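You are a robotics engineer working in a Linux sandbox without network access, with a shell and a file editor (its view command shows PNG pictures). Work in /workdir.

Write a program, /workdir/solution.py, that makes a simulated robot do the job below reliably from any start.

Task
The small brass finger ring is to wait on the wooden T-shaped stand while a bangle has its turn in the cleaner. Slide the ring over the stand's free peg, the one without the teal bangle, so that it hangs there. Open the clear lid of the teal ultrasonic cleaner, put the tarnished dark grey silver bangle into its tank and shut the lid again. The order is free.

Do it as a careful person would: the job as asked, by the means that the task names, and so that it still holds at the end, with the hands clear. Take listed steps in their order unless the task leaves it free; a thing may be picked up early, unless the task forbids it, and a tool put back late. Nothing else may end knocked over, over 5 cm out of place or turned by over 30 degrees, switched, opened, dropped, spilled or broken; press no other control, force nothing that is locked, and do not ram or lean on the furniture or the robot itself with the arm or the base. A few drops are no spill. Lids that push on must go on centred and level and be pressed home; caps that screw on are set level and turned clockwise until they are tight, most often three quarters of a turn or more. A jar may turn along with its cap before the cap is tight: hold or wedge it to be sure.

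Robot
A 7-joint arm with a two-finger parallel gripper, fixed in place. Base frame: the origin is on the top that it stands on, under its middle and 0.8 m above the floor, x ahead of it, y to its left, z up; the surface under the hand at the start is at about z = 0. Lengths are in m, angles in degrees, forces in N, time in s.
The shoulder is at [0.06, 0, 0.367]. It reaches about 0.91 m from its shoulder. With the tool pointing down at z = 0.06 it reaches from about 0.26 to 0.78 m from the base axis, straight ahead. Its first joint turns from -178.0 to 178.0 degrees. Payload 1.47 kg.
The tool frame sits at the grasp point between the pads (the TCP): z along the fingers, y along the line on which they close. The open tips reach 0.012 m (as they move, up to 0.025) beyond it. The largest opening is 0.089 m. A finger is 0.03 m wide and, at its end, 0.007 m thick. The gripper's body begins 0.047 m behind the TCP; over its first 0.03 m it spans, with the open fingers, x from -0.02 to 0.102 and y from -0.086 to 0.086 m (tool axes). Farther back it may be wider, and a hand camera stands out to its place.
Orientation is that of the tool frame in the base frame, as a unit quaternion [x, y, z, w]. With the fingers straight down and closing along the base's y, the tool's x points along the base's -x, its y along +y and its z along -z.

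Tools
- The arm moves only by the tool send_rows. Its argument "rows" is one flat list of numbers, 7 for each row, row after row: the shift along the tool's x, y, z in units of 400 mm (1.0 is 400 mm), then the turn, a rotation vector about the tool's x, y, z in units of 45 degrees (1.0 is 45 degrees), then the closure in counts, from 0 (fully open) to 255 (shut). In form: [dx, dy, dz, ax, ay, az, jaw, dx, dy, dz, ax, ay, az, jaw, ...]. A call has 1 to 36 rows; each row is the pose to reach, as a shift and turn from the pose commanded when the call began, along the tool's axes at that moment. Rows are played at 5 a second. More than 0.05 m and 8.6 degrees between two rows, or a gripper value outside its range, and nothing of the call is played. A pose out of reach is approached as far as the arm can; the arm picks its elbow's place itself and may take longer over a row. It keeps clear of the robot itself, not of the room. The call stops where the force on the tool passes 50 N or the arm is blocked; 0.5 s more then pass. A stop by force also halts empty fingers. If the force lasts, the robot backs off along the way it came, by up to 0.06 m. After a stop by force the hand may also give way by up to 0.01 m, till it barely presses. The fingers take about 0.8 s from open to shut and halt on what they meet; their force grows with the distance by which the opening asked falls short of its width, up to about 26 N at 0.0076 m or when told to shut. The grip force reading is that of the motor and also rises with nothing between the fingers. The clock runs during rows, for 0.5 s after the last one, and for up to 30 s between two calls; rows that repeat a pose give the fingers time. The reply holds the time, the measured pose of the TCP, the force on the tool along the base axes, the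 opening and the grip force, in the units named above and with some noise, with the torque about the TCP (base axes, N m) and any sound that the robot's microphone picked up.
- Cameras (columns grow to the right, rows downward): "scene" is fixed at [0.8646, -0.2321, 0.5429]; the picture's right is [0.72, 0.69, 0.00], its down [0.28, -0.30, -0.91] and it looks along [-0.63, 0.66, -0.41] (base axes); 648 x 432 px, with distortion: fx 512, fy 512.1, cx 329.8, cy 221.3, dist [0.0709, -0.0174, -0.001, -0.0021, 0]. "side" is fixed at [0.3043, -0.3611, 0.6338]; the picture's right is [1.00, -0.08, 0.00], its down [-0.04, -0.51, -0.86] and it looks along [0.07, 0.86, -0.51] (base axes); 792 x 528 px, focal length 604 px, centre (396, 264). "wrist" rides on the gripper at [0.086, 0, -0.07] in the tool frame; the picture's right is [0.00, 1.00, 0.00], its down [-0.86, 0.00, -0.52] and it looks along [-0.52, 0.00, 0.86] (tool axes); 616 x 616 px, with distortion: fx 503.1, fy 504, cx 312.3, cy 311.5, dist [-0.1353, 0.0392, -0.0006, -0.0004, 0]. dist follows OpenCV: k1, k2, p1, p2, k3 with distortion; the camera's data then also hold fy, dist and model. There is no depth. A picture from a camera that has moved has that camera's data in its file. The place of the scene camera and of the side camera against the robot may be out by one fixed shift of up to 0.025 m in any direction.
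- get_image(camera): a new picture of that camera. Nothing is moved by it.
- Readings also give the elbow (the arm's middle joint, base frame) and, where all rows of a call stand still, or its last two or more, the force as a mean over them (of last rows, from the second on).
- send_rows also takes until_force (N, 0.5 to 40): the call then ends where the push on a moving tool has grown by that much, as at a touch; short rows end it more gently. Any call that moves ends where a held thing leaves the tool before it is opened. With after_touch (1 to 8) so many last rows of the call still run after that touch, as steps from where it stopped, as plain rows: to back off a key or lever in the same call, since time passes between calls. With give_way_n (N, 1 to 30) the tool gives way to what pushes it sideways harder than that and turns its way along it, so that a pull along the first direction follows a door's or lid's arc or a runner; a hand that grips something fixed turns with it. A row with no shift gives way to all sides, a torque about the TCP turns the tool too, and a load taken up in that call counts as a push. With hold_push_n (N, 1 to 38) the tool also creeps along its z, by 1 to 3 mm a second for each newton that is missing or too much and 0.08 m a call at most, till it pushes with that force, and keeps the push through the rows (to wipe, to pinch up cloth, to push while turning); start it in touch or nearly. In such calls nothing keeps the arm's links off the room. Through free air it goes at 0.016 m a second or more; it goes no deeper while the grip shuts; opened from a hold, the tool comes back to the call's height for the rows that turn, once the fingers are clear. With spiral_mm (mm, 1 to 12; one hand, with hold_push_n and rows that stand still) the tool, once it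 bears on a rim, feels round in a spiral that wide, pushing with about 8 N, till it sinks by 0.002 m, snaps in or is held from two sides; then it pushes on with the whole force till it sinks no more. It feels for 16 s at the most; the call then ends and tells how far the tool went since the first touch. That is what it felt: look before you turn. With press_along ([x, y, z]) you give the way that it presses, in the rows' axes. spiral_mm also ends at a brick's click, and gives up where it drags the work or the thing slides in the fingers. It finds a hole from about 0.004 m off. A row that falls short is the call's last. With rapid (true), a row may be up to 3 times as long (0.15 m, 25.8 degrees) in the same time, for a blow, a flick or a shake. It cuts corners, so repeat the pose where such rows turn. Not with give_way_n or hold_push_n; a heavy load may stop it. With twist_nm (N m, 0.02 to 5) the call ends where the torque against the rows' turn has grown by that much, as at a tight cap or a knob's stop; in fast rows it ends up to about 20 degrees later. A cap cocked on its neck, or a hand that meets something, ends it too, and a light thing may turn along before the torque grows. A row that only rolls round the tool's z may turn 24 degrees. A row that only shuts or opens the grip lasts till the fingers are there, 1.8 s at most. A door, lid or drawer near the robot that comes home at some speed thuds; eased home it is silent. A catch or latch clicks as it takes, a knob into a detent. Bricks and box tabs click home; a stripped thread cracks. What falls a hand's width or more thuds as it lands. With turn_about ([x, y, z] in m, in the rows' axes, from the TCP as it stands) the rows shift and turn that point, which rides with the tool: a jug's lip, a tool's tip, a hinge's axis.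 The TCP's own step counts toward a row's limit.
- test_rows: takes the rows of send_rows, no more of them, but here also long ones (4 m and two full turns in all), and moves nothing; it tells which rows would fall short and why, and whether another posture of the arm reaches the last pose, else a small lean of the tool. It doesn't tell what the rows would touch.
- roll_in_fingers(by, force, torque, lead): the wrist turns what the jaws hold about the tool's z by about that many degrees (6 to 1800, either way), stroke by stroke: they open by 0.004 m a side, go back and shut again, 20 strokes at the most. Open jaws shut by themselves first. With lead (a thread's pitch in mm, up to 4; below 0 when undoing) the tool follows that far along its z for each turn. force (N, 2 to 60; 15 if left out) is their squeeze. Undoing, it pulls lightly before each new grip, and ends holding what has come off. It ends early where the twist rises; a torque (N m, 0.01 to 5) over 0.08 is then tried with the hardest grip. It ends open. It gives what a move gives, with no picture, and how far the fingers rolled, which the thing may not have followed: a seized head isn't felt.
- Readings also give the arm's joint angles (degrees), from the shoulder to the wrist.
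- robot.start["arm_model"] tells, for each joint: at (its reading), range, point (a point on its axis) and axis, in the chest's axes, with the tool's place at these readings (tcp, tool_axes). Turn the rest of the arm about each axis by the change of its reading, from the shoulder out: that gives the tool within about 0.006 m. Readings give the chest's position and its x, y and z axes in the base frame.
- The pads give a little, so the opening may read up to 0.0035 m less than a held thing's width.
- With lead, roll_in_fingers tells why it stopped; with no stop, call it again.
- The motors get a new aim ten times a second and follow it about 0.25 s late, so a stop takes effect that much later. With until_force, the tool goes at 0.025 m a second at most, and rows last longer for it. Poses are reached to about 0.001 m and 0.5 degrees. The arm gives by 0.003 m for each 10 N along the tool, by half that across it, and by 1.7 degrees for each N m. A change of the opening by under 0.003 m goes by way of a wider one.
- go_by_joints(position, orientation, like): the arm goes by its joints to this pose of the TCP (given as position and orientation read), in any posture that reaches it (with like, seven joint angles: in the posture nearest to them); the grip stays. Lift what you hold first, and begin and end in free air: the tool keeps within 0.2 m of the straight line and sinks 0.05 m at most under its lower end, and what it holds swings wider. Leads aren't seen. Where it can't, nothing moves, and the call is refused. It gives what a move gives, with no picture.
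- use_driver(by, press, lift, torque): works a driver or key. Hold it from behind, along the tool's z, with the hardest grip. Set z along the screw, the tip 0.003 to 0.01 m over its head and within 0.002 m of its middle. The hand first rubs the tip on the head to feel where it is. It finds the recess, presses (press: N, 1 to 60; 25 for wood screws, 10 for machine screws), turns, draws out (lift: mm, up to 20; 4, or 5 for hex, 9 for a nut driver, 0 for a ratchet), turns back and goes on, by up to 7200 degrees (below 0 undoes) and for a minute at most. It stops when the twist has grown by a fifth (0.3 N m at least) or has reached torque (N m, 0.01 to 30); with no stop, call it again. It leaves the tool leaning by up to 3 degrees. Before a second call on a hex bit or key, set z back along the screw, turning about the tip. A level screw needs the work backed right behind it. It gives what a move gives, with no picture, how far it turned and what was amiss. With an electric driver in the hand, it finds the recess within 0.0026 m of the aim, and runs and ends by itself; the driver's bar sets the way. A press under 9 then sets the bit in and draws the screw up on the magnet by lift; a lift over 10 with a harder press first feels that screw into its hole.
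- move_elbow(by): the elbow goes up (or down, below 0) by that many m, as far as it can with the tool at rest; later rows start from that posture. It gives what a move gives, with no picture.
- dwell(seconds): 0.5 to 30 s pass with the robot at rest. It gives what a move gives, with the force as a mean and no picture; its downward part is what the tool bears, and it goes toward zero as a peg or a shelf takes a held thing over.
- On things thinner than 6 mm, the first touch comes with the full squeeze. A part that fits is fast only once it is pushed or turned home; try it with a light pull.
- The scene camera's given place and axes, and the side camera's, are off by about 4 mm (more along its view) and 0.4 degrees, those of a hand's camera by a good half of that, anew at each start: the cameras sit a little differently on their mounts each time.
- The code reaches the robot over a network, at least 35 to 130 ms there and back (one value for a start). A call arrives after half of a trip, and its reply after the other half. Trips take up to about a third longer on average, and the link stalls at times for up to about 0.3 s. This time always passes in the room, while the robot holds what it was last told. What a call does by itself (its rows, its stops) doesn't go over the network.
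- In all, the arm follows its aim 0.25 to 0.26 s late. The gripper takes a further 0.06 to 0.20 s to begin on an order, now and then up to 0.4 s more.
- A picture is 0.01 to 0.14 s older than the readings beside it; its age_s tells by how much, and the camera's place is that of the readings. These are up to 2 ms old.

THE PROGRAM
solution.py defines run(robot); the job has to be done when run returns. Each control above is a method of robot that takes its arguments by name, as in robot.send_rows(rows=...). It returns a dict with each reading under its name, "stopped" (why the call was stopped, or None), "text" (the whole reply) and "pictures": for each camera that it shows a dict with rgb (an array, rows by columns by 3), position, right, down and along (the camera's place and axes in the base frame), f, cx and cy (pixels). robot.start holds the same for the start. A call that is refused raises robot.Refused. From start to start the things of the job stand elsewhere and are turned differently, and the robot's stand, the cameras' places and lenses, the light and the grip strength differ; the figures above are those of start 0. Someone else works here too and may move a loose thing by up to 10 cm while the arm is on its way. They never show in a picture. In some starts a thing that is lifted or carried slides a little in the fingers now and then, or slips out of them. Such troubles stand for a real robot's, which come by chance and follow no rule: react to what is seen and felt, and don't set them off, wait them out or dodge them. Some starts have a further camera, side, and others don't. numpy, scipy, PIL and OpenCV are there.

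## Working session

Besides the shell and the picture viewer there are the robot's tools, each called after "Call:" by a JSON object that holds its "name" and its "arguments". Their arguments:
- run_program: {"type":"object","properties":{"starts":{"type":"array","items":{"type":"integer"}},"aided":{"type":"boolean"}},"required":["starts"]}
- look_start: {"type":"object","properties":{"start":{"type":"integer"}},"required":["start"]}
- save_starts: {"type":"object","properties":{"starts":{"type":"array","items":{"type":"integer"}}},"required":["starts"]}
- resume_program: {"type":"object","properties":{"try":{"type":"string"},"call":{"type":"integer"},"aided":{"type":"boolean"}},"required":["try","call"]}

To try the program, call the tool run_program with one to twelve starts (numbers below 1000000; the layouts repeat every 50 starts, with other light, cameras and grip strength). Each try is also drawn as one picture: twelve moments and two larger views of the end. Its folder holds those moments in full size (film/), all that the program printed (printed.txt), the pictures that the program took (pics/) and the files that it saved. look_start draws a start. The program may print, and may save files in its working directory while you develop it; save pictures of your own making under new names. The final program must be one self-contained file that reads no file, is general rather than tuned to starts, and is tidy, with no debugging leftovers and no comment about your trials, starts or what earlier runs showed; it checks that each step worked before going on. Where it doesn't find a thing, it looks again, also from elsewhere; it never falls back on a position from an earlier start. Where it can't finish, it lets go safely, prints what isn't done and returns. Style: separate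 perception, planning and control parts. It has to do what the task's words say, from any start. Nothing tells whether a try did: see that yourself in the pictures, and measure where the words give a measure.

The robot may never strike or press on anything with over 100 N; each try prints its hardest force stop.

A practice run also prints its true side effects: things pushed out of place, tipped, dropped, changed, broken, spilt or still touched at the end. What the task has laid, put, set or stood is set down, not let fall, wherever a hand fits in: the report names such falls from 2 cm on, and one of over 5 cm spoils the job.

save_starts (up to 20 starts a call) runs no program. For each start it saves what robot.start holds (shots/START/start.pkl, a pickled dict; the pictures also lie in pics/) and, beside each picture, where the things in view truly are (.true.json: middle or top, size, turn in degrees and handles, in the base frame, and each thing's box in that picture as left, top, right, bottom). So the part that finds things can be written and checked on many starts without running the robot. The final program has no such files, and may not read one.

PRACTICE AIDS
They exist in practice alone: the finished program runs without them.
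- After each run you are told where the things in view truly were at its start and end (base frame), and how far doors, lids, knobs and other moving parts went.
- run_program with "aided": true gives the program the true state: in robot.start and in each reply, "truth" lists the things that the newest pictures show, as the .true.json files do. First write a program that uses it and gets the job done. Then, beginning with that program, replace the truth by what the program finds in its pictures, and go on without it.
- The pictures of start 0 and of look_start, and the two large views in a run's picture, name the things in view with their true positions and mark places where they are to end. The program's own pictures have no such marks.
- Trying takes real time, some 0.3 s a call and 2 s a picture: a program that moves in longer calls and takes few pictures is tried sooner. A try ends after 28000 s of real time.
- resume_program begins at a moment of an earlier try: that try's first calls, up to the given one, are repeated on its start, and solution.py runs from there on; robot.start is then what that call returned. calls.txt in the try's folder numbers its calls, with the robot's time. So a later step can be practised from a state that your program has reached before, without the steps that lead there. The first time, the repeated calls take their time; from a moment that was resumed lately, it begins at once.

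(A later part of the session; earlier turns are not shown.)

View /workdir/v/a.jpg

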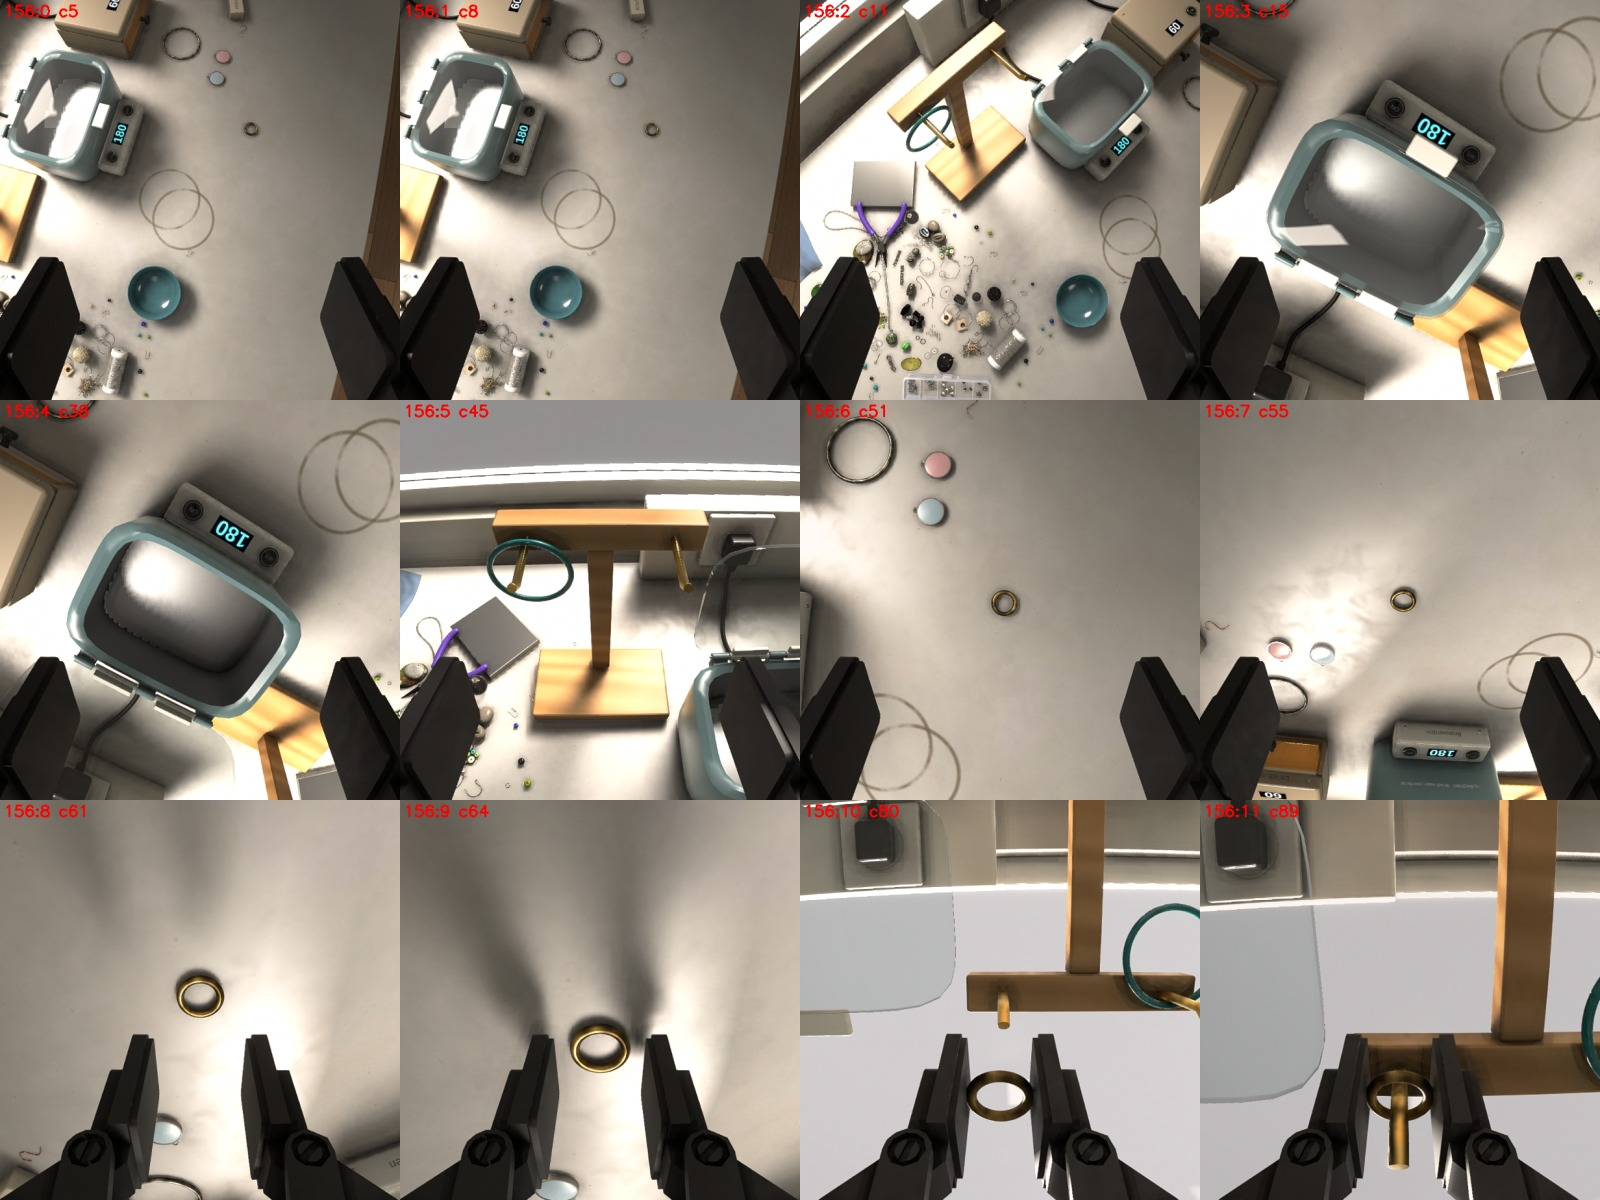

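Call:
{"name": "run_program", "arguments": {"starts": [184,200,203,205,207,210,213,216,221,226,230,233]}}

```text
start 184: the program ran to its end; ended at 338 s after 193 calls; force stops 0; side effects: none; picture: runs/048_start184/film.png
truly, at the start (base frame, m): grimy brass ring middle [0.427, 0.04, 0.002], turned 119.0 degrees; right peg of the stand top [0.447, 0.43, 0.215], turned 0.0 degrees; cleaner's lid middle [0.56, 0.358, 0.095], turned to -0.0 degrees (shut 0.0, open 100.0); grimy silver bangle middle [0.542, -0.029, 0.002], turned -118.0 degrees; cleaner's tank top [0.56, 0.36, 0.035], turned 0.0 degrees; ear wire middle [0.411, 0.125, 0.001], turned 64.0 degrees; findings dish middle [0.34, 0.16, 0.014], turned 0.0 degrees; small glass bead middle [0.286, 0.166, 0.002], turned 168.0 degrees
truly, at the end (base frame, m): grimy brass ring middle [0.448, 0.429, 0.208], turned -179.0 degrees; right peg of the stand top [0.448, 0.43, 0.215], turned 0.0 degrees; cleaner's lid middle [0.56, 0.358, 0.095], turned to -0.0 degrees (shut 0.0, open 100.0); grimy silver bangle middle [0.561, 0.362, 0.038], turned -140.0 degrees; cleaner's tank top [0.56, 0.36, 0.035], turned 0.0 degrees; ultrasonic cleaner middle [0.56, 0.341, 0.046], turned 0.0 degrees; cleaner's time key middle [0.52, 0.28, 0.035], slid to -0.0 (shut 0.0, open 0.002); cleaner's start key middle [0.6, 0.28, 0.035], slid to -0.0 (shut 0.0, open 0.002); enamelled bangle middle [0.343, 0.444, 0.191], turned 0.0 degrees; display stand middle [0.393, 0.44, 0.114], turned 0.0 degrees; UV lamp middle [0.775, 0.38, 0.036], turned 0.0 degrees; ultrasonic cleaner cord middle [0.562, 0.519, 0.011]; UV lamp's start key middle [0.815, 0.35, 0.073], slid to -0.0 (shut 0.0, open 0.002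); ultrasonic cleaner plug middle [0.57, 0.598, 0.08], turned 0.0 degrees; UV lamp's drawer middle [0.775, 0.355, 0.018], slid to 0.0 (shut 0.0, open 0.085); resin bezel pendant middle [0.71, 0.163, 0.002], turned 0.0 degrees
truly, parts that move: cleaner's lid turns from 0 (shut) to 100 (open) degrees: -0 at the start, -0 to 97.8 on the way, -0 at the end; cleaner's time key slides from 0 (shut) to 2 (open) mm: -0 at the start, -0 to -0 on the way, -0 at the end; cleaner's start key slides from 0 (shut) to 2 (open) mm: -0 at the start, -0 to -0 on the way, -0 at the end; earring hook turns from -100 (shut) to 100 (open) degrees: -0 at the start, -0 to -0 on the way, -0 at the end; UV lamp's start key slides from 0 (shut) to 2 (open) mm: -0 at the start, -0 to -0 on the way, -0 at the end; UV lamp's drawer slides from 0 (shut) to 85 (open) mm: 0 at the start, 0 to 0 on the way, 0 at the end
pattern [0.82 0.27 0.26 0.26 0.26]
pattern [0.98 0.72 0.58 0.55 0.48 0.39 0.37 0.35]
load_bangle: stopped in row 8: the held thing left the tool; the commanded pose is now the measured one
check_hold: the bangle slipped out of the fingers
The job is done.

start 200: the program ran to its end; ended at 277 s after 148 calls; force stops 0; side effects: none; picture: runs/048_start200/film.png
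truly, at the start (base frame, m): grimy brass ring middle [0.384, 0.232, 0.002], turned 72.0 degrees; right peg of the stand top [0.447, 0.43, 0.215], turned 0.0 degrees; cleaner's lid middle [0.56, 0.358, 0.095], turned to -0.0 degrees (shut 0.0, open 100.0); grimy silver bangle middle [0.461, 0.187, 0.002], turned -96.0 degrees; cleaner's tank top [0.56, 0.36, 0.035], turned 0.0 degrees; enamelled bangle middle [0.343, 0.444, 0.191], turned 0.0 degrees; findings dish middle [0.34, 0.16, 0.014], turned 0.0 degrees; ear wire middle [0.411, 0.125, 0.001], turned 64.0 degrees; cleaner's time key middle [0.52, 0.28, 0.035], slid to -0.0 (shut 0.0, open 0.002); small glass bead middle [0.286, 0.166, 0.002], turned 168.0 degrees; small wooden bead middle [0.306, 0.227, 0.002], turned 155.0 degrees; ear wire middle [0.285, 0.227, 0.001], turned -140.0 degrees; small wooden bead middle [0.289, 0.253, 0.002], turned 104.0 degrees; beaded ball middle [0.254, 0.26, 0.011], turned 32.0 degrees; silver thread spool middle [0.209, 0.187, 0.012], turned -178.0 degrees; crochet bead middle [0.216, 0.244, 0.013], turned 8.0 degrees
truly, at the end (base frame, m): grimy brass ring middle [0.447, 0.427, 0.208], turned -1.0 degrees; right peg of the stand top [0.448, 0.43, 0.215], turned 0.0 degrees; cleaner's lid middle [0.56, 0.358, 0.095], turned to -0.0 degrees (shut 0.0, open 100.0); grimy silver bangle middle [0.561, 0.361, 0.038], turned -96.0 degrees; cleaner's tank top [0.56, 0.36, 0.035], turned 0.0 degrees; ultrasonic cleaner middle [0.56, 0.341, 0.046], turned 0.0 degrees; cleaner's time key middle [0.52, 0.28, 0.035], slid to -0.0 (shut 0.0, open 0.002); cleaner's start key middle [0.6, 0.28, 0.035], slid to -0.0 (shut 0.0, open 0.002); enamelled bangle middle [0.343, 0.444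, 0.191], turned 0.0 degrees; display stand middle [0.393, 0.44, 0.114], turned 0.0 degrees; UV lamp middle [0.775, 0.38, 0.036], turned 0.0 degrees; ultrasonic cleaner cord middle [0.562, 0.519, 0.011]; UV lamp's start key middle [0.815, 0.35, 0.073], slid to -0.0 (shut 0.0, open 0.002); ultrasonic cleaner plug middle [0.57, 0.598, 0.08], turned 0.0 degrees; UV lamp's drawer middle [0.775, 0.355, 0.018], slid to 0.0 (shut 0.0, open 0.085); resin bezel pendant middle [0.71, 0.163, 0.002], turned 0.0 degrees
truly, parts that move: cleaner's lid turns from 0 (shut) to 100 (open) degrees: -0 at the start, -0 to 98.1 on the way, -0 at the end; cleaner's time key slides from 0 (shut) to 2 (open) mm: -0 at the start, -0 to -0 on the way, -0 at the end; cleaner's start key slides from 0 (shut) to 2 (open) mm: -0 at the start, -0 to -0 on the way, -0 at the end; earring hook turns from -100 (shut) to 100 (open) degrees: -0 at the start, -0 to -0 on the way, -0 at the end; UV lamp's start key slides from 0 (shut) to 2 (open) mm: -0 at the start, -0 to -0 on the way, -0 at the end; UV lamp's drawer slides from 0 (shut) to 85 (open) mm: 0 at the start, 0 to 0 on the way, 0 at the end
pattern [0.8  0.28 0.27 0.25]
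pattern [0.96 0.7  0.48 0.47 0.47 0.41 0.4  0.39]
The job is done.

start 203: the program ran to its end; ended at 305 s after 157 calls; force stops 0; side effects: none; picture: runs/048_start203/film.png
truly, at the start (base frame, m): grimy brass ring middle [0.575, 0.049, 0.002], turned 104.0 degrees; right peg of the stand top [0.397, 0.43, 0.215], turned 0.0 degrees; cleaner's lid middle [0.51, 0.358, 0.095], turned to -0.0 degrees (shut 0.0, open 100.0); grimy silver bangle middle [0.502, -0.023, 0.002], turned -100.0 degrees; cleaner's tank top [0.51, 0.36, 0.035], turned 0.0 degrees; ear wire middle [0.361, 0.125, 0.001], turned 64.0 degrees
truly, at the end (base frame, m): grimy brass ring middle [0.397, 0.426, 0.208], turned -175.0 degrees; right peg of the stand top [0.398, 0.43, 0.215], turned 0.0 degrees; cleaner's lid middle [0.51, 0.358, 0.095], turned to -0.0 degrees (shut 0.0, open 100.0); grimy silver bangle middle [0.51, 0.36, 0.038], turned -70.0 degrees; cleaner's tank top [0.51, 0.36, 0.035], turned 0.0 degrees; ultrasonic cleaner middle [0.51, 0.341, 0.046], turned 0.0 degrees; cleaner's time key middle [0.47, 0.28, 0.035], slid to -0.0 (shut 0.0, open 0.002); cleaner's start key middle [0.55, 0.28, 0.035], slid to -0.0 (shut 0.0, open 0.002); enamelled bangle middle [0.293, 0.444, 0.191], turned 0.0 degrees; display stand middle [0.343, 0.44, 0.114], turned 0.0 degrees; UV lamp middle [0.725, 0.38, 0.036], turned 0.0 degrees; ultrasonic cleaner cord middle [0.512, 0.519, 0.011]; ultrasonic cleaner plug middle [0.52, 0.598, 0.08], turned 0.0 degrees; UV lamp's start key middle [0.765, 0.35, 0.073], slid to -0.0 (shut 0.0, open 0.002); UV lamp's drawer middle [0.725, 0.355, 0.018], slid to 0.0 (shut 0.0, open 0.085); resin bezel pendant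 middle [0.66, 0.163, 0.002], turned 0.0 degrees
truly, parts that move: cleaner's lid turns from 0 (shut) to 100 (open) degrees: -0 at the start, -0 to 98.6 on the way, -0 at the end; cleaner's time key slides from 0 (shut) to 2 (open) mm: -0 at the start, -0 to -0 on the way, -0 at the end; cleaner's start key slides from 0 (shut) to 2 (open) mm: -0 at the start, -0 to -0 on the way, -0 at the end; earring hook turns from -100 (shut) to 100 (open) degrees: -0 at the start, -0 to -0 on the way, -0 at the end; UV lamp's start key slides from 0 (shut) to 2 (open) mm: -0 at the start, -0 to -0 on the way, -0 at the end; UV lamp's drawer slides from 0 (shut) to 85 (open) mm: 0 at the start, 0 to 0 on the way, 0 at the end
pattern [0.68 0.3  0.26 0.26 0.26 0.25]
pattern [0.56 0.54 0.54 0.48 0.48 0.44 0.38 0.37]
pattern [0.68 0.3  0.26 0.26 0.26 0.25]
pattern [0.37 0.33 0.31 0.29 0.27 0.26 0.25]
pattern [0.84 0.28 0.26]
pattern [0.95 0.66 0.55 0.51 0.41 0.37 0.36 0.33]
The job is done.

start 205: the program ran to its end; ended at 331 s after 185 calls; force stops 0; side effects: none; picture: runs/048_start205/film.png
truly, at the start (base frame, m): grimy brass ring middle [0.58, 0.084, 0.002], turned -144.0 degrees; right peg of the stand top [0.397, 0.43, 0.215], turned 0.0 degrees; cleaner's lid middle [0.51, 0.358, 0.095], turned to -0.0 degrees (shut 0.0, open 100.0); grimy silver bangle middle [0.431, 0.057, 0.002], turned 170.0 degrees; enamelled bangle middle [0.293, 0.444, 0.191], turned 0.0 degrees; display stand middle [0.343, 0.44, 0.114], turned 0.0 degrees; cleaner's time key middle [0.47, 0.28, 0.035], slid to -0.0 (shut 0.0, open 0.002); ultrasonic cleaner middle [0.51, 0.341, 0.046], turned 0.0 degrees; cleaner's start key middle [0.55, 0.28, 0.035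], slid to -0.0 (shut 0.0, open 0.002); findings dish middle [0.29, 0.16, 0.014], turned 0.0 degrees; small glass bead middle [0.266, 0.332, 0.002], turned -21.0 degrees; beaded ball middle [0.204, 0.26, 0.011], turned 32.0 degrees; ear wire middle [0.361, 0.125, 0.001], turned 64.0 degrees
truly, at the end (base frame, m): grimy brass ring middle [0.397, 0.426, 0.208], turned 179.0 degrees; right peg of the stand top [0.398, 0.43, 0.215], turned 0.0 degrees; cleaner's lid middle [0.51, 0.358, 0.095], turned to -0.0 degrees (shut 0.0, open 100.0); grimy silver bangle middle [0.51, 0.359, 0.038], turned -175.0 degrees; cleaner's tank top [0.51, 0.36, 0.035], turned 0.0 degrees; ultrasonic cleaner middle [0.51, 0.341, 0.046], turned 0.0 degrees; cleaner's time key middle [0.47, 0.28, 0.035], slid to -0.0 (shut 0.0, open 0.002); cleaner's start key middle [0.55, 0.28, 0.035], slid to -0.0 (shut 0.0, open 0.002); enamelled bangle middle [0.293, 0.444, 0.191], turned 0.0 degrees; display stand middle [0.343, 0.44, 0.114], turned 0.0 degrees; UV lamp middle [0.725, 0.38, 0.036], turned 0.0 degrees; ultrasonic cleaner cord middle [0.512, 0.519, 0.011]; UV lamp's start key middle [0.765, 0.35, 0.073], slid to -0.0 (shut 0.0, open 0.002); ultrasonic cleaner plug middle [0.52, 0.598, 0.08], turned 0.0 degrees; UV lamp's drawer middle [0.725, 0.355, 0.018], slid to 0.0 (shut 0.0, open 0.085); resin bezel pendant middle [0.66, 0.163, 0.002], turned 0.0 degrees
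truly, parts that move: cleaner's lid turns from 0 (shut) to 100 (open) degrees: -0 at the start, -0 to 97.9 on the way, -0 at the end; cleaner's time key slides from 0 (shut) to 2 (open) mm: -0 at the start, -0 to -0 on the way, -0 at the end; cleaner's start key slides from 0 (shut) to 2 (open) mm: -0 at the start, -0 to -0 on the way, -0 at the end; UV lamp's start key slides from 0 (shut) to 2 (open) mm: -0 at the start, -0 to -0 on the way, -0 at the end; UV lamp's drawer slides from 0 (shut) to 85 (open) mm: 0 at the start, 0 to 0 on the way, 0 at the end; earring hook turns from -100 (shut) to 100 (open) degrees: -0 at the start, -0 to -0 on the way, -0 at the end; polisher's switch turns from -10 (shut) to 10 (open) degrees: -10 at the start, -10 to -10 on the way, -10 at the end; threaded glass bead turns from -152 (shut) to 168 (open) degrees: -0 at the start, -0 to -0 on the way, -0 at the end
pattern [0.82 0.26 0.25]
pattern [0.97 0.7  0.58 0.55 0.41 0.38 0.36 0.28]
hang_ring: stopped in row 16: the held thing left the tool; the commanded pose is now the measured one
check_hold: the ring slipped out of the fingers
The job is done.

start 207: the program ran to its end; ended at 342 s after 192 calls; force stops 0; side effects: none; picture: runs/048_start207/film.png
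truly, at the start (base frame, m): grimy brass ring middle [0.602, 0.113, 0.002], turned -177.0 degrees; right peg of the stand top [0.447, 0.43, 0.215], turned 0.0 degrees; cleaner's lid middle [0.56, 0.358, 0.095], turned to -0.0 degrees (shut 0.0, open 100.0); grimy silver bangle middle [0.399, 0.285, 0.002], turned 135.0 degrees; cleaner's tank top [0.56, 0.36, 0.035], turned 0.0 degrees; enamelled bangle middle [0.343, 0.444, 0.191], turned 0.0 degrees; display stand middle [0.393, 0.44, 0.114], turned 0.0 degrees; round-nose pliers middle [0.183, 0.465, 0.008], turned 0.0 degrees; abalone shell middle [0.154, 0.457, 0.008], turned 0.0 degrees
truly, at the end (base frame, m): grimy brass ring middle [0.447, 0.426, 0.208], turned 177.0 degrees; right peg of the stand top [0.448, 0.43, 0.215], turned 0.0 degrees; cleaner's lid middle [0.56, 0.358, 0.095], turned to -0.0 degrees (shut 0.0, open 100.0); grimy silver bangle middle [0.56, 0.36, 0.038], turned 75.0 degrees; cleaner's tank top [0.56, 0.36, 0.035], turned 0.0 degrees; ultrasonic cleaner middle [0.56, 0.341, 0.046], turned 0.0 degrees; cleaner's time key middle [0.52, 0.28, 0.035], slid to -0.0 (shut 0.0, open 0.002); cleaner's start key middle [0.6, 0.28, 0.035], slid to -0.0 (shut 0.0, open 0.002); enamelled bangle middle [0.343, 0.444, 0.191], turned 0.0 degrees; display stand middle [0.393, 0.44, 0.114], turned 0.0 degrees; UV lamp middle [0.775, 0.38, 0.036], turned 0.0 degrees; ultrasonic cleaner cord middle [0.562, 0.519, 0.011]; UV lamp's start key middle [0.815, 0.35, 0.073], slid to -0.0 (shut 0.0, open 0.002); ultrasonic cleaner plug middle [0.57, 0.598, 0.08], turned 0.0 degrees; UV lamp's drawer middle [0.775, 0.355, 0.018], slid to 0.0 (shut 0.0, open 0.085); resin bezel pendant middle [0.71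, 0.163, 0.002], turned 0.0 degrees
truly, parts that move: cleaner's lid turns from 0 (shut) to 100 (open) degrees: -0 at the start, -0 to 98.3 on the way, -0 at the end; pliers handle turns from 0 (shut) to 26 (open) degrees: -0 at the start, -0 to -0 on the way, -0 at the end; cleaner's time key slides from 0 (shut) to 2 (open) mm: -0 at the start, -0 to -0 on the way, -0 at the end; earring hook turns from -100 (shut) to 100 (open) degrees: -0 at the start, -0 to -0 on the way, -0 at the end; cleaner's start key slides from 0 (shut) to 2 (open) mm: -0 at the start, -0 to -0 on the way, -0 at the end; UV lamp's start key slides from 0 (shut) to 2 (open) mm: -0 at the start, -0 to -0 on the way, -0 at the end; UV lamp's drawer slides from 0 (shut) to 85 (open) mm: 0 at the start, 0 to 0 on the way, 0 at the end; polisher's switch turns from -10 (shut) to 10 (open) degrees: -10 at the start, -10 to -10 on the way, -10 at the end
pattern [0.8  0.28 0.26 0.25]
pattern [0.97 0.71 0.58 0.53 0.49 0.47 0.41 0.36]
hang_ring: stopped in row 4: the held thing left the tool; the commanded pose is now the measured one
check_hold: the ring slipped out of the fingers
The job is done.

start 210: the program ran to its end; ended at 270 s after 145 calls; force stops 0; side effects: none; picture: runs/048_start210/film.png
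truly, at the start (base frame, m): grimy brass ring middle [0.68, 0.238, 0.002], turned -144.0 degrees; right peg of the stand top [0.447, 0.43, 0.215], turned 0.0 degrees; cleaner's lid middle [0.56, 0.358, 0.095], turned to -0.0 degrees (shut 0.0, open 100.0); grimy silver bangle middle [0.465, 0.1, 0.002], turned -77.0 degrees; cleaner's tank top [0.56, 0.36, 0.035], turned 0.0 degrees; enamelled bangle middle [0.343, 0.444, 0.191], turned 0.0 degrees; display stand middle [0.393, 0.44, 0.114], turned 0.0 degrees; cleaner's time key middle [0.52, 0.28, 0.035], slid to -0.0 (shut 0.0, open 0.002); findings dish middle [0.34, 0.16, 0.014], turned 0.0 degrees; small wooden bead middle [0.306, 0.227, 0.002], turned 155.0 degrees; small wooden bead middle [0.289, 0.253, 0.002], turned 104.0 degrees; beaded ball middle [0.254, 0.26, 0.011], turned 32.0 degrees; small glass bead middle [0.316, 0.332, 0.002], turned -21.0 degrees; ear wire middle [0.285, 0.227, 0.001], turned -140.0 degrees; ear wire middle [0.295, 0.304, 0.001], turned -127.0 degrees; ultrasonic cleaner middle [0.56, 0.341, 0.046], turned 0.0 degrees
truly, at the end (base frame, m): grimy brass ring middle [0.448, 0.428, 0.208], turned 178.0 degrees; right peg of the stand top [0.448, 0.43, 0.215], turned 0.0 degrees; cleaner's lid middle [0.56, 0.358, 0.095], turned to -0.0 degrees (shut 0.0, open 100.0); grimy silver bangle middle [0.56, 0.361, 0.038], turned -152.0 degrees; cleaner's tank top [0.56, 0.36, 0.035], turned 0.0 degrees; ultrasonic cleaner middle [0.56, 0.341, 0.046], turned 0.0 degrees; cleaner's time key middle [0.52, 0.28, 0.035], slid to -0.0 (shut 0.0, open 0.002); cleaner's start key middle [0.6, 0.28, 0.035], slid to -0.0 (shut 0.0, open 0.002); enamelled bangle middle [0.343, 0.444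, 0.191], turned 0.0 degrees; display stand middle [0.393, 0.44, 0.114], turned 0.0 degrees; UV lamp middle [0.775, 0.38, 0.036], turned 0.0 degrees; ultrasonic cleaner cord middle [0.562, 0.519, 0.011]; UV lamp's start key middle [0.815, 0.35, 0.073], slid to -0.0 (shut 0.0, open 0.002); ultrasonic cleaner plug middle [0.57, 0.598, 0.08], turned 0.0 degrees; UV lamp's drawer middle [0.775, 0.355, 0.018], slid to 0.0 (shut 0.0, open 0.085); resin bezel pendant middle [0.71, 0.163, 0.002], turned 0.0 degrees
truly, parts that move: cleaner's lid turns from 0 (shut) to 100 (open) degrees: -0 at the start, -0 to 97.8 on the way, -0 at the end; cleaner's time key slides from 0 (shut) to 2 (open) mm: -0 at the start, -0 to -0 on the way, -0 at the end; earring hook turns from -100 (shut) to 100 (open) degrees: -0 at the start, -0 to -0 on the way, -0 at the end; cleaner's start key slides from 0 (shut) to 2 (open) mm: -0 at the start, -0 to -0 on the way, -0 at the end; UV lamp's start key slides from 0 (shut) to 2 (open) mm: -0 at the start, -0 to -0 on the way, -0 at the end; UV lamp's drawer slides from 0 (shut) to 85 (open) mm: 0 at the start, 0 to 0 on the way, 0 at the end; polisher's switch turns from -10 (shut) to 10 (open) degrees: -10 at the start, -10 to -10 on the way, -10 at the end
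pattern [0.86 0.29 0.26 0.26 0.25]
pattern [0.97 0.72 0.57 0.54 0.48 0.39 0.38 0.38]
The job is done.

start 213: the program ran to its end; ended at 348 s after 193 calls; force stops 0; side effects: none; picture: runs/048_start213/film.png
truly, at the start (base frame, m): grimy brass ring middle [0.578, 0.102, 0.002], turned -11.0 degrees; right peg of the stand top [0.397, 0.43, 0.215], turned 0.0 degrees; cleaner's lid middle [0.51, 0.358, 0.095], turned to -0.0 degrees (shut 0.0, open 100.0); grimy silver bangle middle [0.498, 0.145, 0.002], turned -174.0 degrees
truly, at the end (base frame, m): grimy brass ring middle [0.397, 0.428, 0.208], turned -6.0 degrees; right peg of the stand top [0.398, 0.43, 0.215], turned 0.0 degrees; cleaner's lid middle [0.51, 0.358, 0.095], turned to -0.0 degrees (shut 0.0, open 100.0); grimy silver bangle middle [0.511, 0.359, 0.038], turned -147.0 degrees; cleaner's tank top [0.51, 0.36, 0.035], turned 0.0 degrees; ultrasonic cleaner middle [0.51, 0.341, 0.046], turned 0.0 degrees; cleaner's start key middle [0.55, 0.28, 0.035], slid to -0.0 (shut 0.0, open 0.002); cleaner's time key middle [0.47, 0.28, 0.035], slid to -0.0 (shut 0.0, open 0.002); enamelled bangle middle [0.293, 0.444, 0.191], turned 0.0 degrees; display stand middle [0.343, 0.44, 0.114], turned 0.0 degrees; UV lamp middle [0.725, 0.38, 0.036], turned 0.0 degrees; ultrasonic cleaner cord middle [0.512, 0.519, 0.011]; UV lamp's start key middle [0.765, 0.35, 0.073], slid to -0.0 (shut 0.0, open 0.002); UV lamp's drawer middle [0.725, 0.355, 0.018], slid to 0.0 (shut 0.0, open 0.085); ultrasonic cleaner plug middle [0.52, 0.598, 0.08], turned 0.0 degrees; resin bezel pendant middle [0.66, 0.163, 0.002], turned 0.0 degrees
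truly, parts that move: cleaner's lid turns from 0 (shut) to 100 (open) degrees: -0 at the start, -0 to 97.9 on the way, -0 at the end; cleaner's time key slides from 0 (shut) to 2 (open) mm: -0 at the start, -0 to -0 on the way, -0 at the end; cleaner's start key slides from 0 (shut) to 2 (open) mm: -0 at the start, -0 to -0 on the way, -0 at the end; earring hook turns from -100 (shut) to 100 (open) degrees: -0 at the start, -0 to -0 on the way, -0 at the end; UV lamp's start key slides from 0 (shut) to 2 (open) mm: -0 at the start, -0 to -0 on the way, -0 at the end; UV lamp's drawer slides from 0 (shut) to 85 (open) mm: 0 at the start, 0 to 0 on the way, 0 at the end; polisher's switch turns from -10 (shut) to 10 (open) degrees: -10 at the start, -10 to -10 on the way, -10 at the end
look_from: there is no clear way to where the hand has to go
pattern [0.29]
pattern [0.25]
pattern [0.69 0.31 0.29]
pattern []
look_from: there is no clear way to where the hand has to go
pattern [0.82 0.26 0.25 0.25]
pattern [0.95 0.65 0.54 0.5  0.42]
load_bangle: stopped in row 5: the held thing left the tool; the commanded pose is now the measured one
check_hold: the bangle slipped out of the fingers
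load_bangle: stopped in row 12: the held thing left the tool; the commanded pose is now the measured one
check_hold: the bangle slipped out of the fingers
The job is done.

start 216: the program ran to its end; ended at 286 s after 152 calls; force stops 0; side effects: none; picture: runs/048_start216/film.png
truly, at the start (base frame, m): grimy brass ring middle [0.321, 0.061, 0.002], turned 156.0 degrees; right peg of the stand top [0.447, 0.43, 0.215], turned 0.0 degrees; cleaner's lid middle [0.56, 0.358, 0.095], turned to -0.0 degrees (shut 0.0, open 100.0); grimy silver bangle middle [0.649, 0.055, 0.002], turned -55.0 degrees; cleaner's tank top [0.56, 0.36, 0.035], turned 0.0 degrees; enamelled bangle middle [0.343, 0.444, 0.191], turned 0.0 degrees; findings dish middle [0.34, 0.16, 0.014], turned 0.0 degrees; ear wire middle [0.411, 0.125, 0.001], turned 64.0 degrees; small glass bead middle [0.286, 0.166, 0.002], turned 168.0 degrees; small wooden bead middle [0.306, 0.227, 0.002], turned 155.0 degrees; small wooden bead middle [0.269, 0.152, 0.002], turned -113.0 degrees; small wooden bead middle [0.267, 0.167, 0.002], turned 80.0 degrees; ear wire middle [0.285, 0.227, 0.001], turned -140.0 degrees; cleaner's time key middle [0.52, 0.28, 0.035], slid to -0.0 (shut 0.0, open 0.002); small wooden bead middle [0.289, 0.253, 0.002], turned 104.0 degrees; beaded ball middle [0.254, 0.26, 0.011], turned 32.0 degrees
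truly, at the end (base frame, m): grimy brass ring middle [0.448, 0.427, 0.208], turned 177.0 degrees; right peg of the stand top [0.448, 0.43, 0.215], turned 0.0 degrees; cleaner's lid middle [0.56, 0.358, 0.095], turned to -0.0 degrees (shut 0.0, open 100.0); grimy silver bangle middle [0.566, 0.343, 0.038], turned -34.0 degrees; cleaner's tank top [0.56, 0.36, 0.035], turned 0.0 degrees; ultrasonic cleaner middle [0.56, 0.341, 0.046], turned 0.0 degrees; cleaner's time key middle [0.52, 0.28, 0.035], slid to -0.0 (shut 0.0, open 0.002); cleaner's start key middle [0.6, 0.28, 0.035], slid to -0.0 (shut 0.0, open 0.002); enamelled bangle middle [0.343, 0.444, 0.191], turned 0.0 degrees; display stand middle [0.393, 0.44, 0.114], turned 0.0 degrees; UV lamp middle [0.775, 0.38, 0.036], turned 0.0 degrees; ultrasonic cleaner cord middle [0.562, 0.519, 0.011]; UV lamp's start key middle [0.815, 0.35, 0.073], slid to -0.0 (shut 0.0, open 0.002); ultrasonic cleaner plug middle [0.57, 0.598, 0.08], turned 0.0 degrees; UV lamp's drawer middle [0.775, 0.355, 0.018], slid to 0.0 (shut 0.0, open 0.085); resin bezel pendant middle [0.71, 0.163, 0.002], turned 0.0 degrees
truly, parts that move: cleaner's lid turns from 0 (shut) to 100 (open) degrees: -0 at the start, -0 to 98.2 on the way, -0 at the end; cleaner's time key slides from 0 (shut) to 2 (open) mm: -0 at the start, -0 to -0 on the way, -0 at the end; cleaner's start key slides from 0 (shut) to 2 (open) mm: -0 at the start, -0 to -0 on the way, -0 at the end; earring hook turns from -100 (shut) to 100 (open) degrees: -0 at the start, -0 to -0 on the way, -0 at the end; UV lamp's start key slides from 0 (shut) to 2 (open) mm: -0 at the start, -0 to -0 on the way, -0 at the end; UV lamp's drawer slides from 0 (shut) to 85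 (open) mm: 0 at the start, 0 to 0 on the way, 0 at the end; organiser lid turns from 0 (shut) to 178 (open) degrees: -0 at the start, -0 to -0 on the way, -0 at the end; polisher's switch turns from -10 (shut) to 10 (open) degrees: -10 at the start, -10 to -10 on the way, -10 at the end
pattern [0.87 0.28 0.28 0.27 0.26]
pattern [0.98 0.73 0.6  0.57 0.48 0.47 0.46 0.42]
load_bangle: stopped in row 9: the held thing left the tool; the commanded pose is now the measured one
check_hold: the bangle slipped out of the fingers
The job is done.

start 221: the program ran to its end; ended at 307 s after 168 calls; force stops 0; side effects: none; picture: runs/048_start221/film.png
truly, at the start (base frame, m): grimy brass ring middle [0.471, 0.409, 0.002], turned 107.0 degrees; right peg of the stand top [0.624, 0.016, 0.215], turned -135.0 degrees; cleaner's lid middle [0.494, -0.013, 0.095], turned to -0.0 degrees (shut 0.0, open 100.0); grimy silver bangle middle [0.291, 0.333, 0.002], turned 135.0 degrees; cleaner's tank top [0.495, -0.014, 0.035], turned -135.0 degrees; cleaner's time key middle [0.467, 0.071, 0.035], slid to -0.0 (shut 0.0, open 0.002); ear wire middle [0.434, 0.257, 0.001], turned -71.0 degrees; findings dish middle [0.509, 0.283, 0.014], turned -135.0 degrees; cleaner's start key middle [0.41, 0.014, 0.035], slid to -0.0 (shut 0.0, open 0.002); enamelled bangle middle [0.707, 0.08, 0.191], turned -135.0 degrees; ultrasonic cleaner middle [0.482, -0.001, 0.046], turned -135.0 degrees; small glass bead middle [0.551, 0.317, 0.002], turned 34.0 degrees; resin bezel pendant middle [0.249, 0.019, 0.002], turned -135.0 degrees
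truly, at the end (base frame, m): grimy brass ring middle [0.621, 0.019, 0.208], turned 39.0 degrees; right peg of the stand top [0.624, 0.016, 0.215], turned -135.0 degrees; cleaner's lid middle [0.494, -0.013, 0.095], turned to -0.0 degrees (shut 0.0, open 100.0); grimy silver bangle middle [0.484, -0.003, 0.038], turned 81.0 degrees; cleaner's tank top [0.495, -0.014, 0.035], turned -135.0 degrees; ultrasonic cleaner middle [0.482, -0.001, 0.046], turned -135.0 degrees; cleaner's start key middle [0.41, 0.014, 0.035], slid to -0.0 (shut 0.0, open 0.002); cleaner's time key middle [0.467, 0.071, 0.035], slid to -0.0 (shut 0.0, open 0.002); enamelled bangle middle [0.708, 0.08, 0.191], turned -135.0 degrees; display stand middle [0.67, 0.047, 0.114], turned -135.0 degrees; UV lamp middle [0.357, -0.18, 0.036], turned -135.0 degrees; ultrasonic cleaner cord middle [0.606, -0.128, 0.011]; UV lamp's start key middle [0.308, -0.187, 0.073], slid to -0.0 (shut 0.0, open 0.002); UV lamp's drawer middle [0.339, -0.162, 0.018], slid to 0.0 (shut 0.0, open 0.085); ultrasonic cleaner plug middle [0.656, -0.189, 0.08], turned -135.0 degrees; resin bezel pendant middle [0.249, 0.019, 0.002], turned -135.0 degrees
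truly, parts that move: cleaner's lid turns from 0 (shut) to 100 (open) degrees: -0 at the start, -0 to 98.1 on the way, -0 at the end; cleaner's time key slides from 0 (shut) to 2 (open) mm: -0 at the start, -0 to -0 on the way, -0 at the end; cleaner's start key slides from 0 (shut) to 2 (open) mm: -0 at the start, -0 to -0 on the way, -0 at the end; UV lamp's start key slides from 0 (shut) to 2 (open) mm: -0 at the start, -0 to -0 on the way, -0 at the end; UV lamp's drawer slides from 0 (shut) to 85 (open) mm: 0 at the start, 0 to 0 on the way, 0 at the end; organiser lid turns from 0 (shut) to 178 (open) degrees: -0 at the start, -0 to -0 on the way, -0 at the end; organiser latch turns from 0 (shut) to 80 (open) degrees: -0 at the start, -0 to -0 on the way, -0 at the end; earring hook turns from -100 (shut) to 100 (open) degrees: -0 at the start, -0 to -0 on the way, -0 at the end
pattern [0.66 0.3  0.26]
pattern [0.99 0.69 0.62 0.59 0.56 0.56 0.41 0.37]
load_bangle: stopped in row 6: the held thing left the tool; the commanded pose is now the measured one
check_hold: the bangle slipped out of the fingers
load_bangle: stopped in row 9: the held thing left the tool; the commanded pose is now the measured one
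check_hold: the bangle slipped out of the fingers
The job is done.

start 226: the program ran to its end; ended at 263 s after 148 calls; force stops 0; side effects: none; picture: runs/048_start226/film.png
truly, at the start (base frame, m): grimy brass ring middle [0.644, 0.174, 0.002], turned 92.0 degrees; right peg of the stand top [0.497, 0.43, 0.215], turned 0.0 degrees; cleaner's lid middle [0.61, 0.358, 0.095], turned to -0.0 degrees (shut 0.0, open 100.0); grimy silver bangle middle [0.685, 0.112, 0.002], turned -141.0 degrees; cleaner's tank top [0.61, 0.36, 0.035], turned 0.0 degrees; enamelled bangle middle [0.393, 0.444, 0.191], turned 0.0 degrees; display stand middle [0.443, 0.44, 0.114], turned 0.0 degrees; small glass bead middle [0.366, 0.332, 0.002], turned -21.0 degrees; small glass bead middle [0.356, 0.353, 0.002], turned -83.0 degrees; ear wire middle [0.345, 0.304, 0.001], turned -127.0 degrees; beaded ball middle [0.304, 0.26, 0.011], turned 32.0 degrees; small wooden bead middle [0.345, 0.392, 0.002], turned -152.0 degrees; earring hook middle [0.306, 0.307, 0.002], turned to -0.0 degrees (shut -100.0, open 100.0); ear wire middle [0.309, 0.326, 0.001], turned 0.0 degrees; ground-open cowrie shell middle [0.302, 0.383, 0.006], turned -30.0 degrees; small wooden bead middle [0.306, 0.359, 0.002], turned 0.0 degrees
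truly, at the end (base frame, m): grimy brass ring middle [0.497, 0.427, 0.208], turned -175.0 degrees; right peg of the stand top [0.497, 0.43, 0.215], turned 0.0 degrees; cleaner's lid middle [0.61, 0.358, 0.095], turned to -0.0 degrees (shut 0.0, open 100.0); grimy silver bangle middle [0.611, 0.359, 0.038], turned -126.0 degrees; cleaner's tank top [0.61, 0.36, 0.035], turned 0.0 degrees; ultrasonic cleaner middle [0.61, 0.341, 0.046], turned 0.0 degrees; cleaner's start key middle [0.65, 0.28, 0.035], slid to -0.0 (shut 0.0, open 0.002); cleaner's time key middle [0.57, 0.28, 0.035], slid to -0.0 (shut 0.0, open 0.002); enamelled bangle middle [0.393, 0.444, 0.191], turned 0.0 degrees; display stand middle [0.443, 0.44, 0.114], turned 0.0 degrees; UV lamp middle [0.825, 0.38, 0.036], turned 0.0 degrees; UV lamp's start key middle [0.865, 0.35, 0.073], slid to -0.0 (shut 0.0, open 0.002); ultrasonic cleaner cord middle [0.612, 0.519, 0.011]; UV lamp's drawer middle [0.825, 0.355, 0.018], slid to 0.0 (shut 0.0, open 0.085); ultrasonic cleaner plug middle [0.62, 0.598, 0.08], turned 0.0 degrees; resin bezel pendant middle [0.76, 0.163, 0.002], turned 0.0 degrees
truly, parts that move: cleaner's lid turns from 0 (shut) to 100 (open) degrees: -0 at the start, -0 to 97.8 on the way, -0 at the end; earring hook turns from -100 (shut) to 100 (open) degrees: -0 at the start, -0 to -0 on the way, -0 at the end; cleaner's time key slides from 0 (shut) to 2 (open) mm: -0 at the start, -0 to -0 on the way, -0 at the end; cleaner's start key slides from 0 (shut) to 2 (open) mm: -0 at the start, -0 to -0 on the way, -0 at the end; UV lamp's start key slides from 0 (shut) to 2 (open) mm: -0 at the start, -0 to -0 on the way, -0 at the end; UV lamp's drawer slides from 0 (shut) to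 85 (open) mm: 0 at the start, 0 to 0 on the way, 0 at the end; polisher's switch turns from -10 (shut) to 10 (open) degrees: -10 at the start, -10 to -10 on the way, -10 at the end
pattern [0.85 0.3  0.25]
pattern [0.98 0.72 0.38 0.34 0.32 0.27]
The job is done.

start 230: the program ran to its end; ended at 292 s after 155 calls; force stops 0; side effects: none; picture: runs/048_start230/film.png
truly, at the start (base frame, m): grimy brass ring middle [0.262, 0.107, 0.002], turned -123.0 degrees; right peg of the stand top [0.447, 0.43, 0.215], turned 0.0 degrees; cleaner's lid middle [0.56, 0.358, 0.095], turned to -0.0 degrees (shut 0.0, open 100.0); grimy silver bangle middle [0.556, -0.014, 0.002], turned -55.0 degrees; cleaner's tank top [0.56, 0.36, 0.035], turned 0.0 degrees; enamelled bangle middle [0.343, 0.444, 0.191], turned 0.0 degrees; display stand middle [0.393, 0.44, 0.114], turned 0.0 degrees; cleaner's time key middle [0.52, 0.28, 0.035], slid to -0.0 (shut 0.0, open 0.002); ultrasonic cleaner middle [0.56, 0.341, 0.046], turned 0.0 degrees; cleaner's start key middle [0.6, 0.28, 0.035], slid to -0.0 (shut 0.0, open 0.002); small glass bead middle [0.316, 0.332, 0.002], turned -21.0 degrees; small glass bead middle [0.306, 0.353, 0.002], turned -83.0 degrees; small wooden bead middle [0.306, 0.227, 0.002], turned 155.0 degrees; findings dish middle [0.34, 0.16, 0.014], turned 0.0 degrees; beaded ball middle [0.254, 0.26, 0.011], turned 32.0 degrees; ear wire middle [0.312, 0.426, 0.001], turned -143.0 degrees
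truly, at the end (base frame, m): grimy brass ring middle [0.448, 0.427, 0.208], turned 177.0 degrees; right peg of the stand top [0.448, 0.43, 0.215], turned 0.0 degrees; cleaner's lid middle [0.56, 0.358, 0.095], turned to -0.0 degrees (shut 0.0, open 100.0); grimy silver bangle middle [0.559, 0.36, 0.038], turned -40.0 degrees; cleaner's tank top [0.56, 0.36, 0.035], turned 0.0 degrees; ultrasonic cleaner middle [0.56, 0.341, 0.046], turned 0.0 degrees; cleaner's time key middle [0.52, 0.28, 0.035], slid to -0.0 (shut 0.0, open 0.002); cleaner's start key middle [0.6, 0.28, 0.035], slid to -0.0 (shut 0.0, open 0.002); enamelled bangle middle [0.343, 0.444, 0.191], turned 0.0 degrees; display stand middle [0.393, 0.44, 0.114], turned 0.0 degrees; UV lamp middle [0.775, 0.38, 0.036], turned 0.0 degrees; ultrasonic cleaner cord middle [0.562, 0.519, 0.011]; UV lamp's start key middle [0.815, 0.35, 0.073], slid to -0.0 (shut 0.0, open 0.002); ultrasonic cleaner plug middle [0.57, 0.598, 0.08], turned 0.0 degrees; UV lamp's drawer middle [0.775, 0.355, 0.018], slid to 0.0 (shut 0.0, open 0.085); resin bezel pendant middle [0.71, 0.163, 0.002], turned 0.0 degrees
truly, parts that move: cleaner's lid turns from 0 (shut) to 100 (open) degrees: -0 at the start, -0 to 98.7 on the way, -0 at the end; cleaner's time key slides from 0 (shut) to 2 (open) mm: -0 at the start, -0 to -0 on the way, -0 at the end; cleaner's start key slides from 0 (shut) to 2 (open) mm: -0 at the start, -0 to -0 on the way, -0 at the end; earring hook turns from -100 (shut) to 100 (open) degrees: -0 at the start, -0 to -0 on the way, -0 at the end; UV lamp's start key slides from 0 (shut) to 2 (open) mm: -0 at the start, -0 to -0 on the way, -0 at the end; UV lamp's drawer slides from 0 (shut) to 85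 (open) mm: 0 at the start, 0 to 0 on the way, 0 at the end; organiser lid turns from 0 (shut) to 178 (open) degrees: -0 at the start, -0 to -0 on the way, -0 at the end
pattern [0.81 0.28 0.26 0.26]
pattern [0.94 0.71 0.47 0.45 0.44 0.44 0.39 0.39]
The job is done.

start 233: the program ran to its end; ended at 452 s after 261 calls; force stops 0; side effects: none; picture: runs/048_start233/film.png
truly, at the start (base frame, m): grimy brass ring middle [0.683, 0.11, 0.002], turned -58.0 degrees; right peg of the stand top [0.447, 0.43, 0.215], turned 0.0 degrees; cleaner's lid middle [0.56, 0.358, 0.095], turned to -0.0 degrees (shut 0.0, open 100.0); grimy silver bangle middle [0.561, 0.044, 0.002], turned 98.0 degrees; cleaner's tank top [0.56, 0.36, 0.035], turned 0.0 degrees; enamelled bangle middle [0.343, 0.444, 0.191], turned 0.0 degrees; display stand middle [0.393, 0.44, 0.114], turned 0.0 degrees; beaded ball middle [0.254, 0.26, 0.011], turned 32.0 degrees; small glass bead middle [0.316, 0.332, 0.002], turned -21.0 degrees; earring hook middle [0.256, 0.307, 0.002], turned to -0.0 degrees (shut -100.0, open 100.0); frosted round bead middle [0.231, 0.276, 0.007], turned 0.0 degrees; ear wire middle [0.295, 0.304, 0.001], turned -127.0 degrees; small glass bead middle [0.306, 0.353, 0.002], turned -83.0 degrees; ear wire middle [0.259, 0.326, 0.001], turned 0.0 degrees; crystal drop earring middle [0.234, 0.3, 0.004], turned 29.0 degrees; small wooden bead middle [0.244, 0.354, 0.003], turned -8.0 degrees
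truly, at the end (base frame, m): grimy brass ring middle [0.447, 0.426, 0.208], turned -7.0 degrees; right peg of the stand top [0.448, 0.43, 0.215], turned 0.0 degrees; cleaner's lid middle [0.56, 0.358, 0.095], turned to -0.0 degrees (shut 0.0, open 100.0); grimy silver bangle middle [0.56, 0.361, 0.038], turned 113.0 degrees; cleaner's tank top [0.56, 0.36, 0.035], turned 0.0 degrees; ultrasonic cleaner middle [0.56, 0.341, 0.046], turned 0.0 degrees; cleaner's time key middle [0.52, 0.28, 0.035], slid to -0.0 (shut 0.0, open 0.002); cleaner's start key middle [0.6, 0.28, 0.035], slid to -0.0 (shut 0.0, open 0.002); enamelled bangle middle [0.343, 0.444, 0.191], turned 0.0 degrees; display stand middle [0.393, 0.44, 0.114], turned 0.0 degrees; UV lamp middle [0.775, 0.38, 0.036], turned 0.0 degrees; ultrasonic cleaner cord middle [0.562, 0.519, 0.011]; UV lamp's start key middle [0.815, 0.35, 0.073], slid to -0.0 (shut 0.0, open 0.002); ultrasonic cleaner plug middle [0.57, 0.598, 0.08], turned 0.0 degrees; UV lamp's drawer middle [0.775, 0.355, 0.018], slid to 0.0 (shut 0.0, open 0.085); resin bezel pendant middle [0.71, 0.163, 0.002], turned 0.0 degrees
truly, parts that move: cleaner's lid turns from 0 (shut) to 100 (open) degrees: -0 at the start, -0 to 97.4 on the way, -0 at the end; earring hook turns from -100 (shut) to 100 (open) degrees: -0 at the start, -0 to -0 on the way, -0 at the end; cleaner's time key slides from 0 (shut) to 2 (open) mm: -0 at the start, -0 to -0 on the way, -0 at the end; cleaner's start key slides from 0 (shut) to 2 (open) mm: -0 at the start, -0 to -0 on the way, -0 at the end; UV lamp's start key slides from 0 (shut) to 2 (open) mm: -0 at the start, -0 to -0 on the way, -0 at the end; UV lamp's drawer slides from 0 (shut) to 85 (open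) mm: 0 at the start, 0 to 0 on the way, 0 at the end; polisher's switch turns from -10 (shut) to 10 (open) degrees: -10 at the start, -10 to -10 on the way, -10 at the end
pattern [0.81 0.27 0.27 0.26 0.25]
pattern [0.96 0.7  0.58 0.56 0.47 0.41 0.34 0.25]
hang_ring: stopped in row 4: the held thing left the tool; the commanded pose is now the measured one
check_hold: the ring slipped out of the fingers
hang_ring: stopped in row 5: the held thing left the tool; the commanded pose is now the measured one
check_hold: the ring slipped out of the fingers
hang_ring: stopped in row 5: the held thing left the tool; the commanded pose is now the measured one
check_hold: the ring slipped out of the fingers
The job is done.
```

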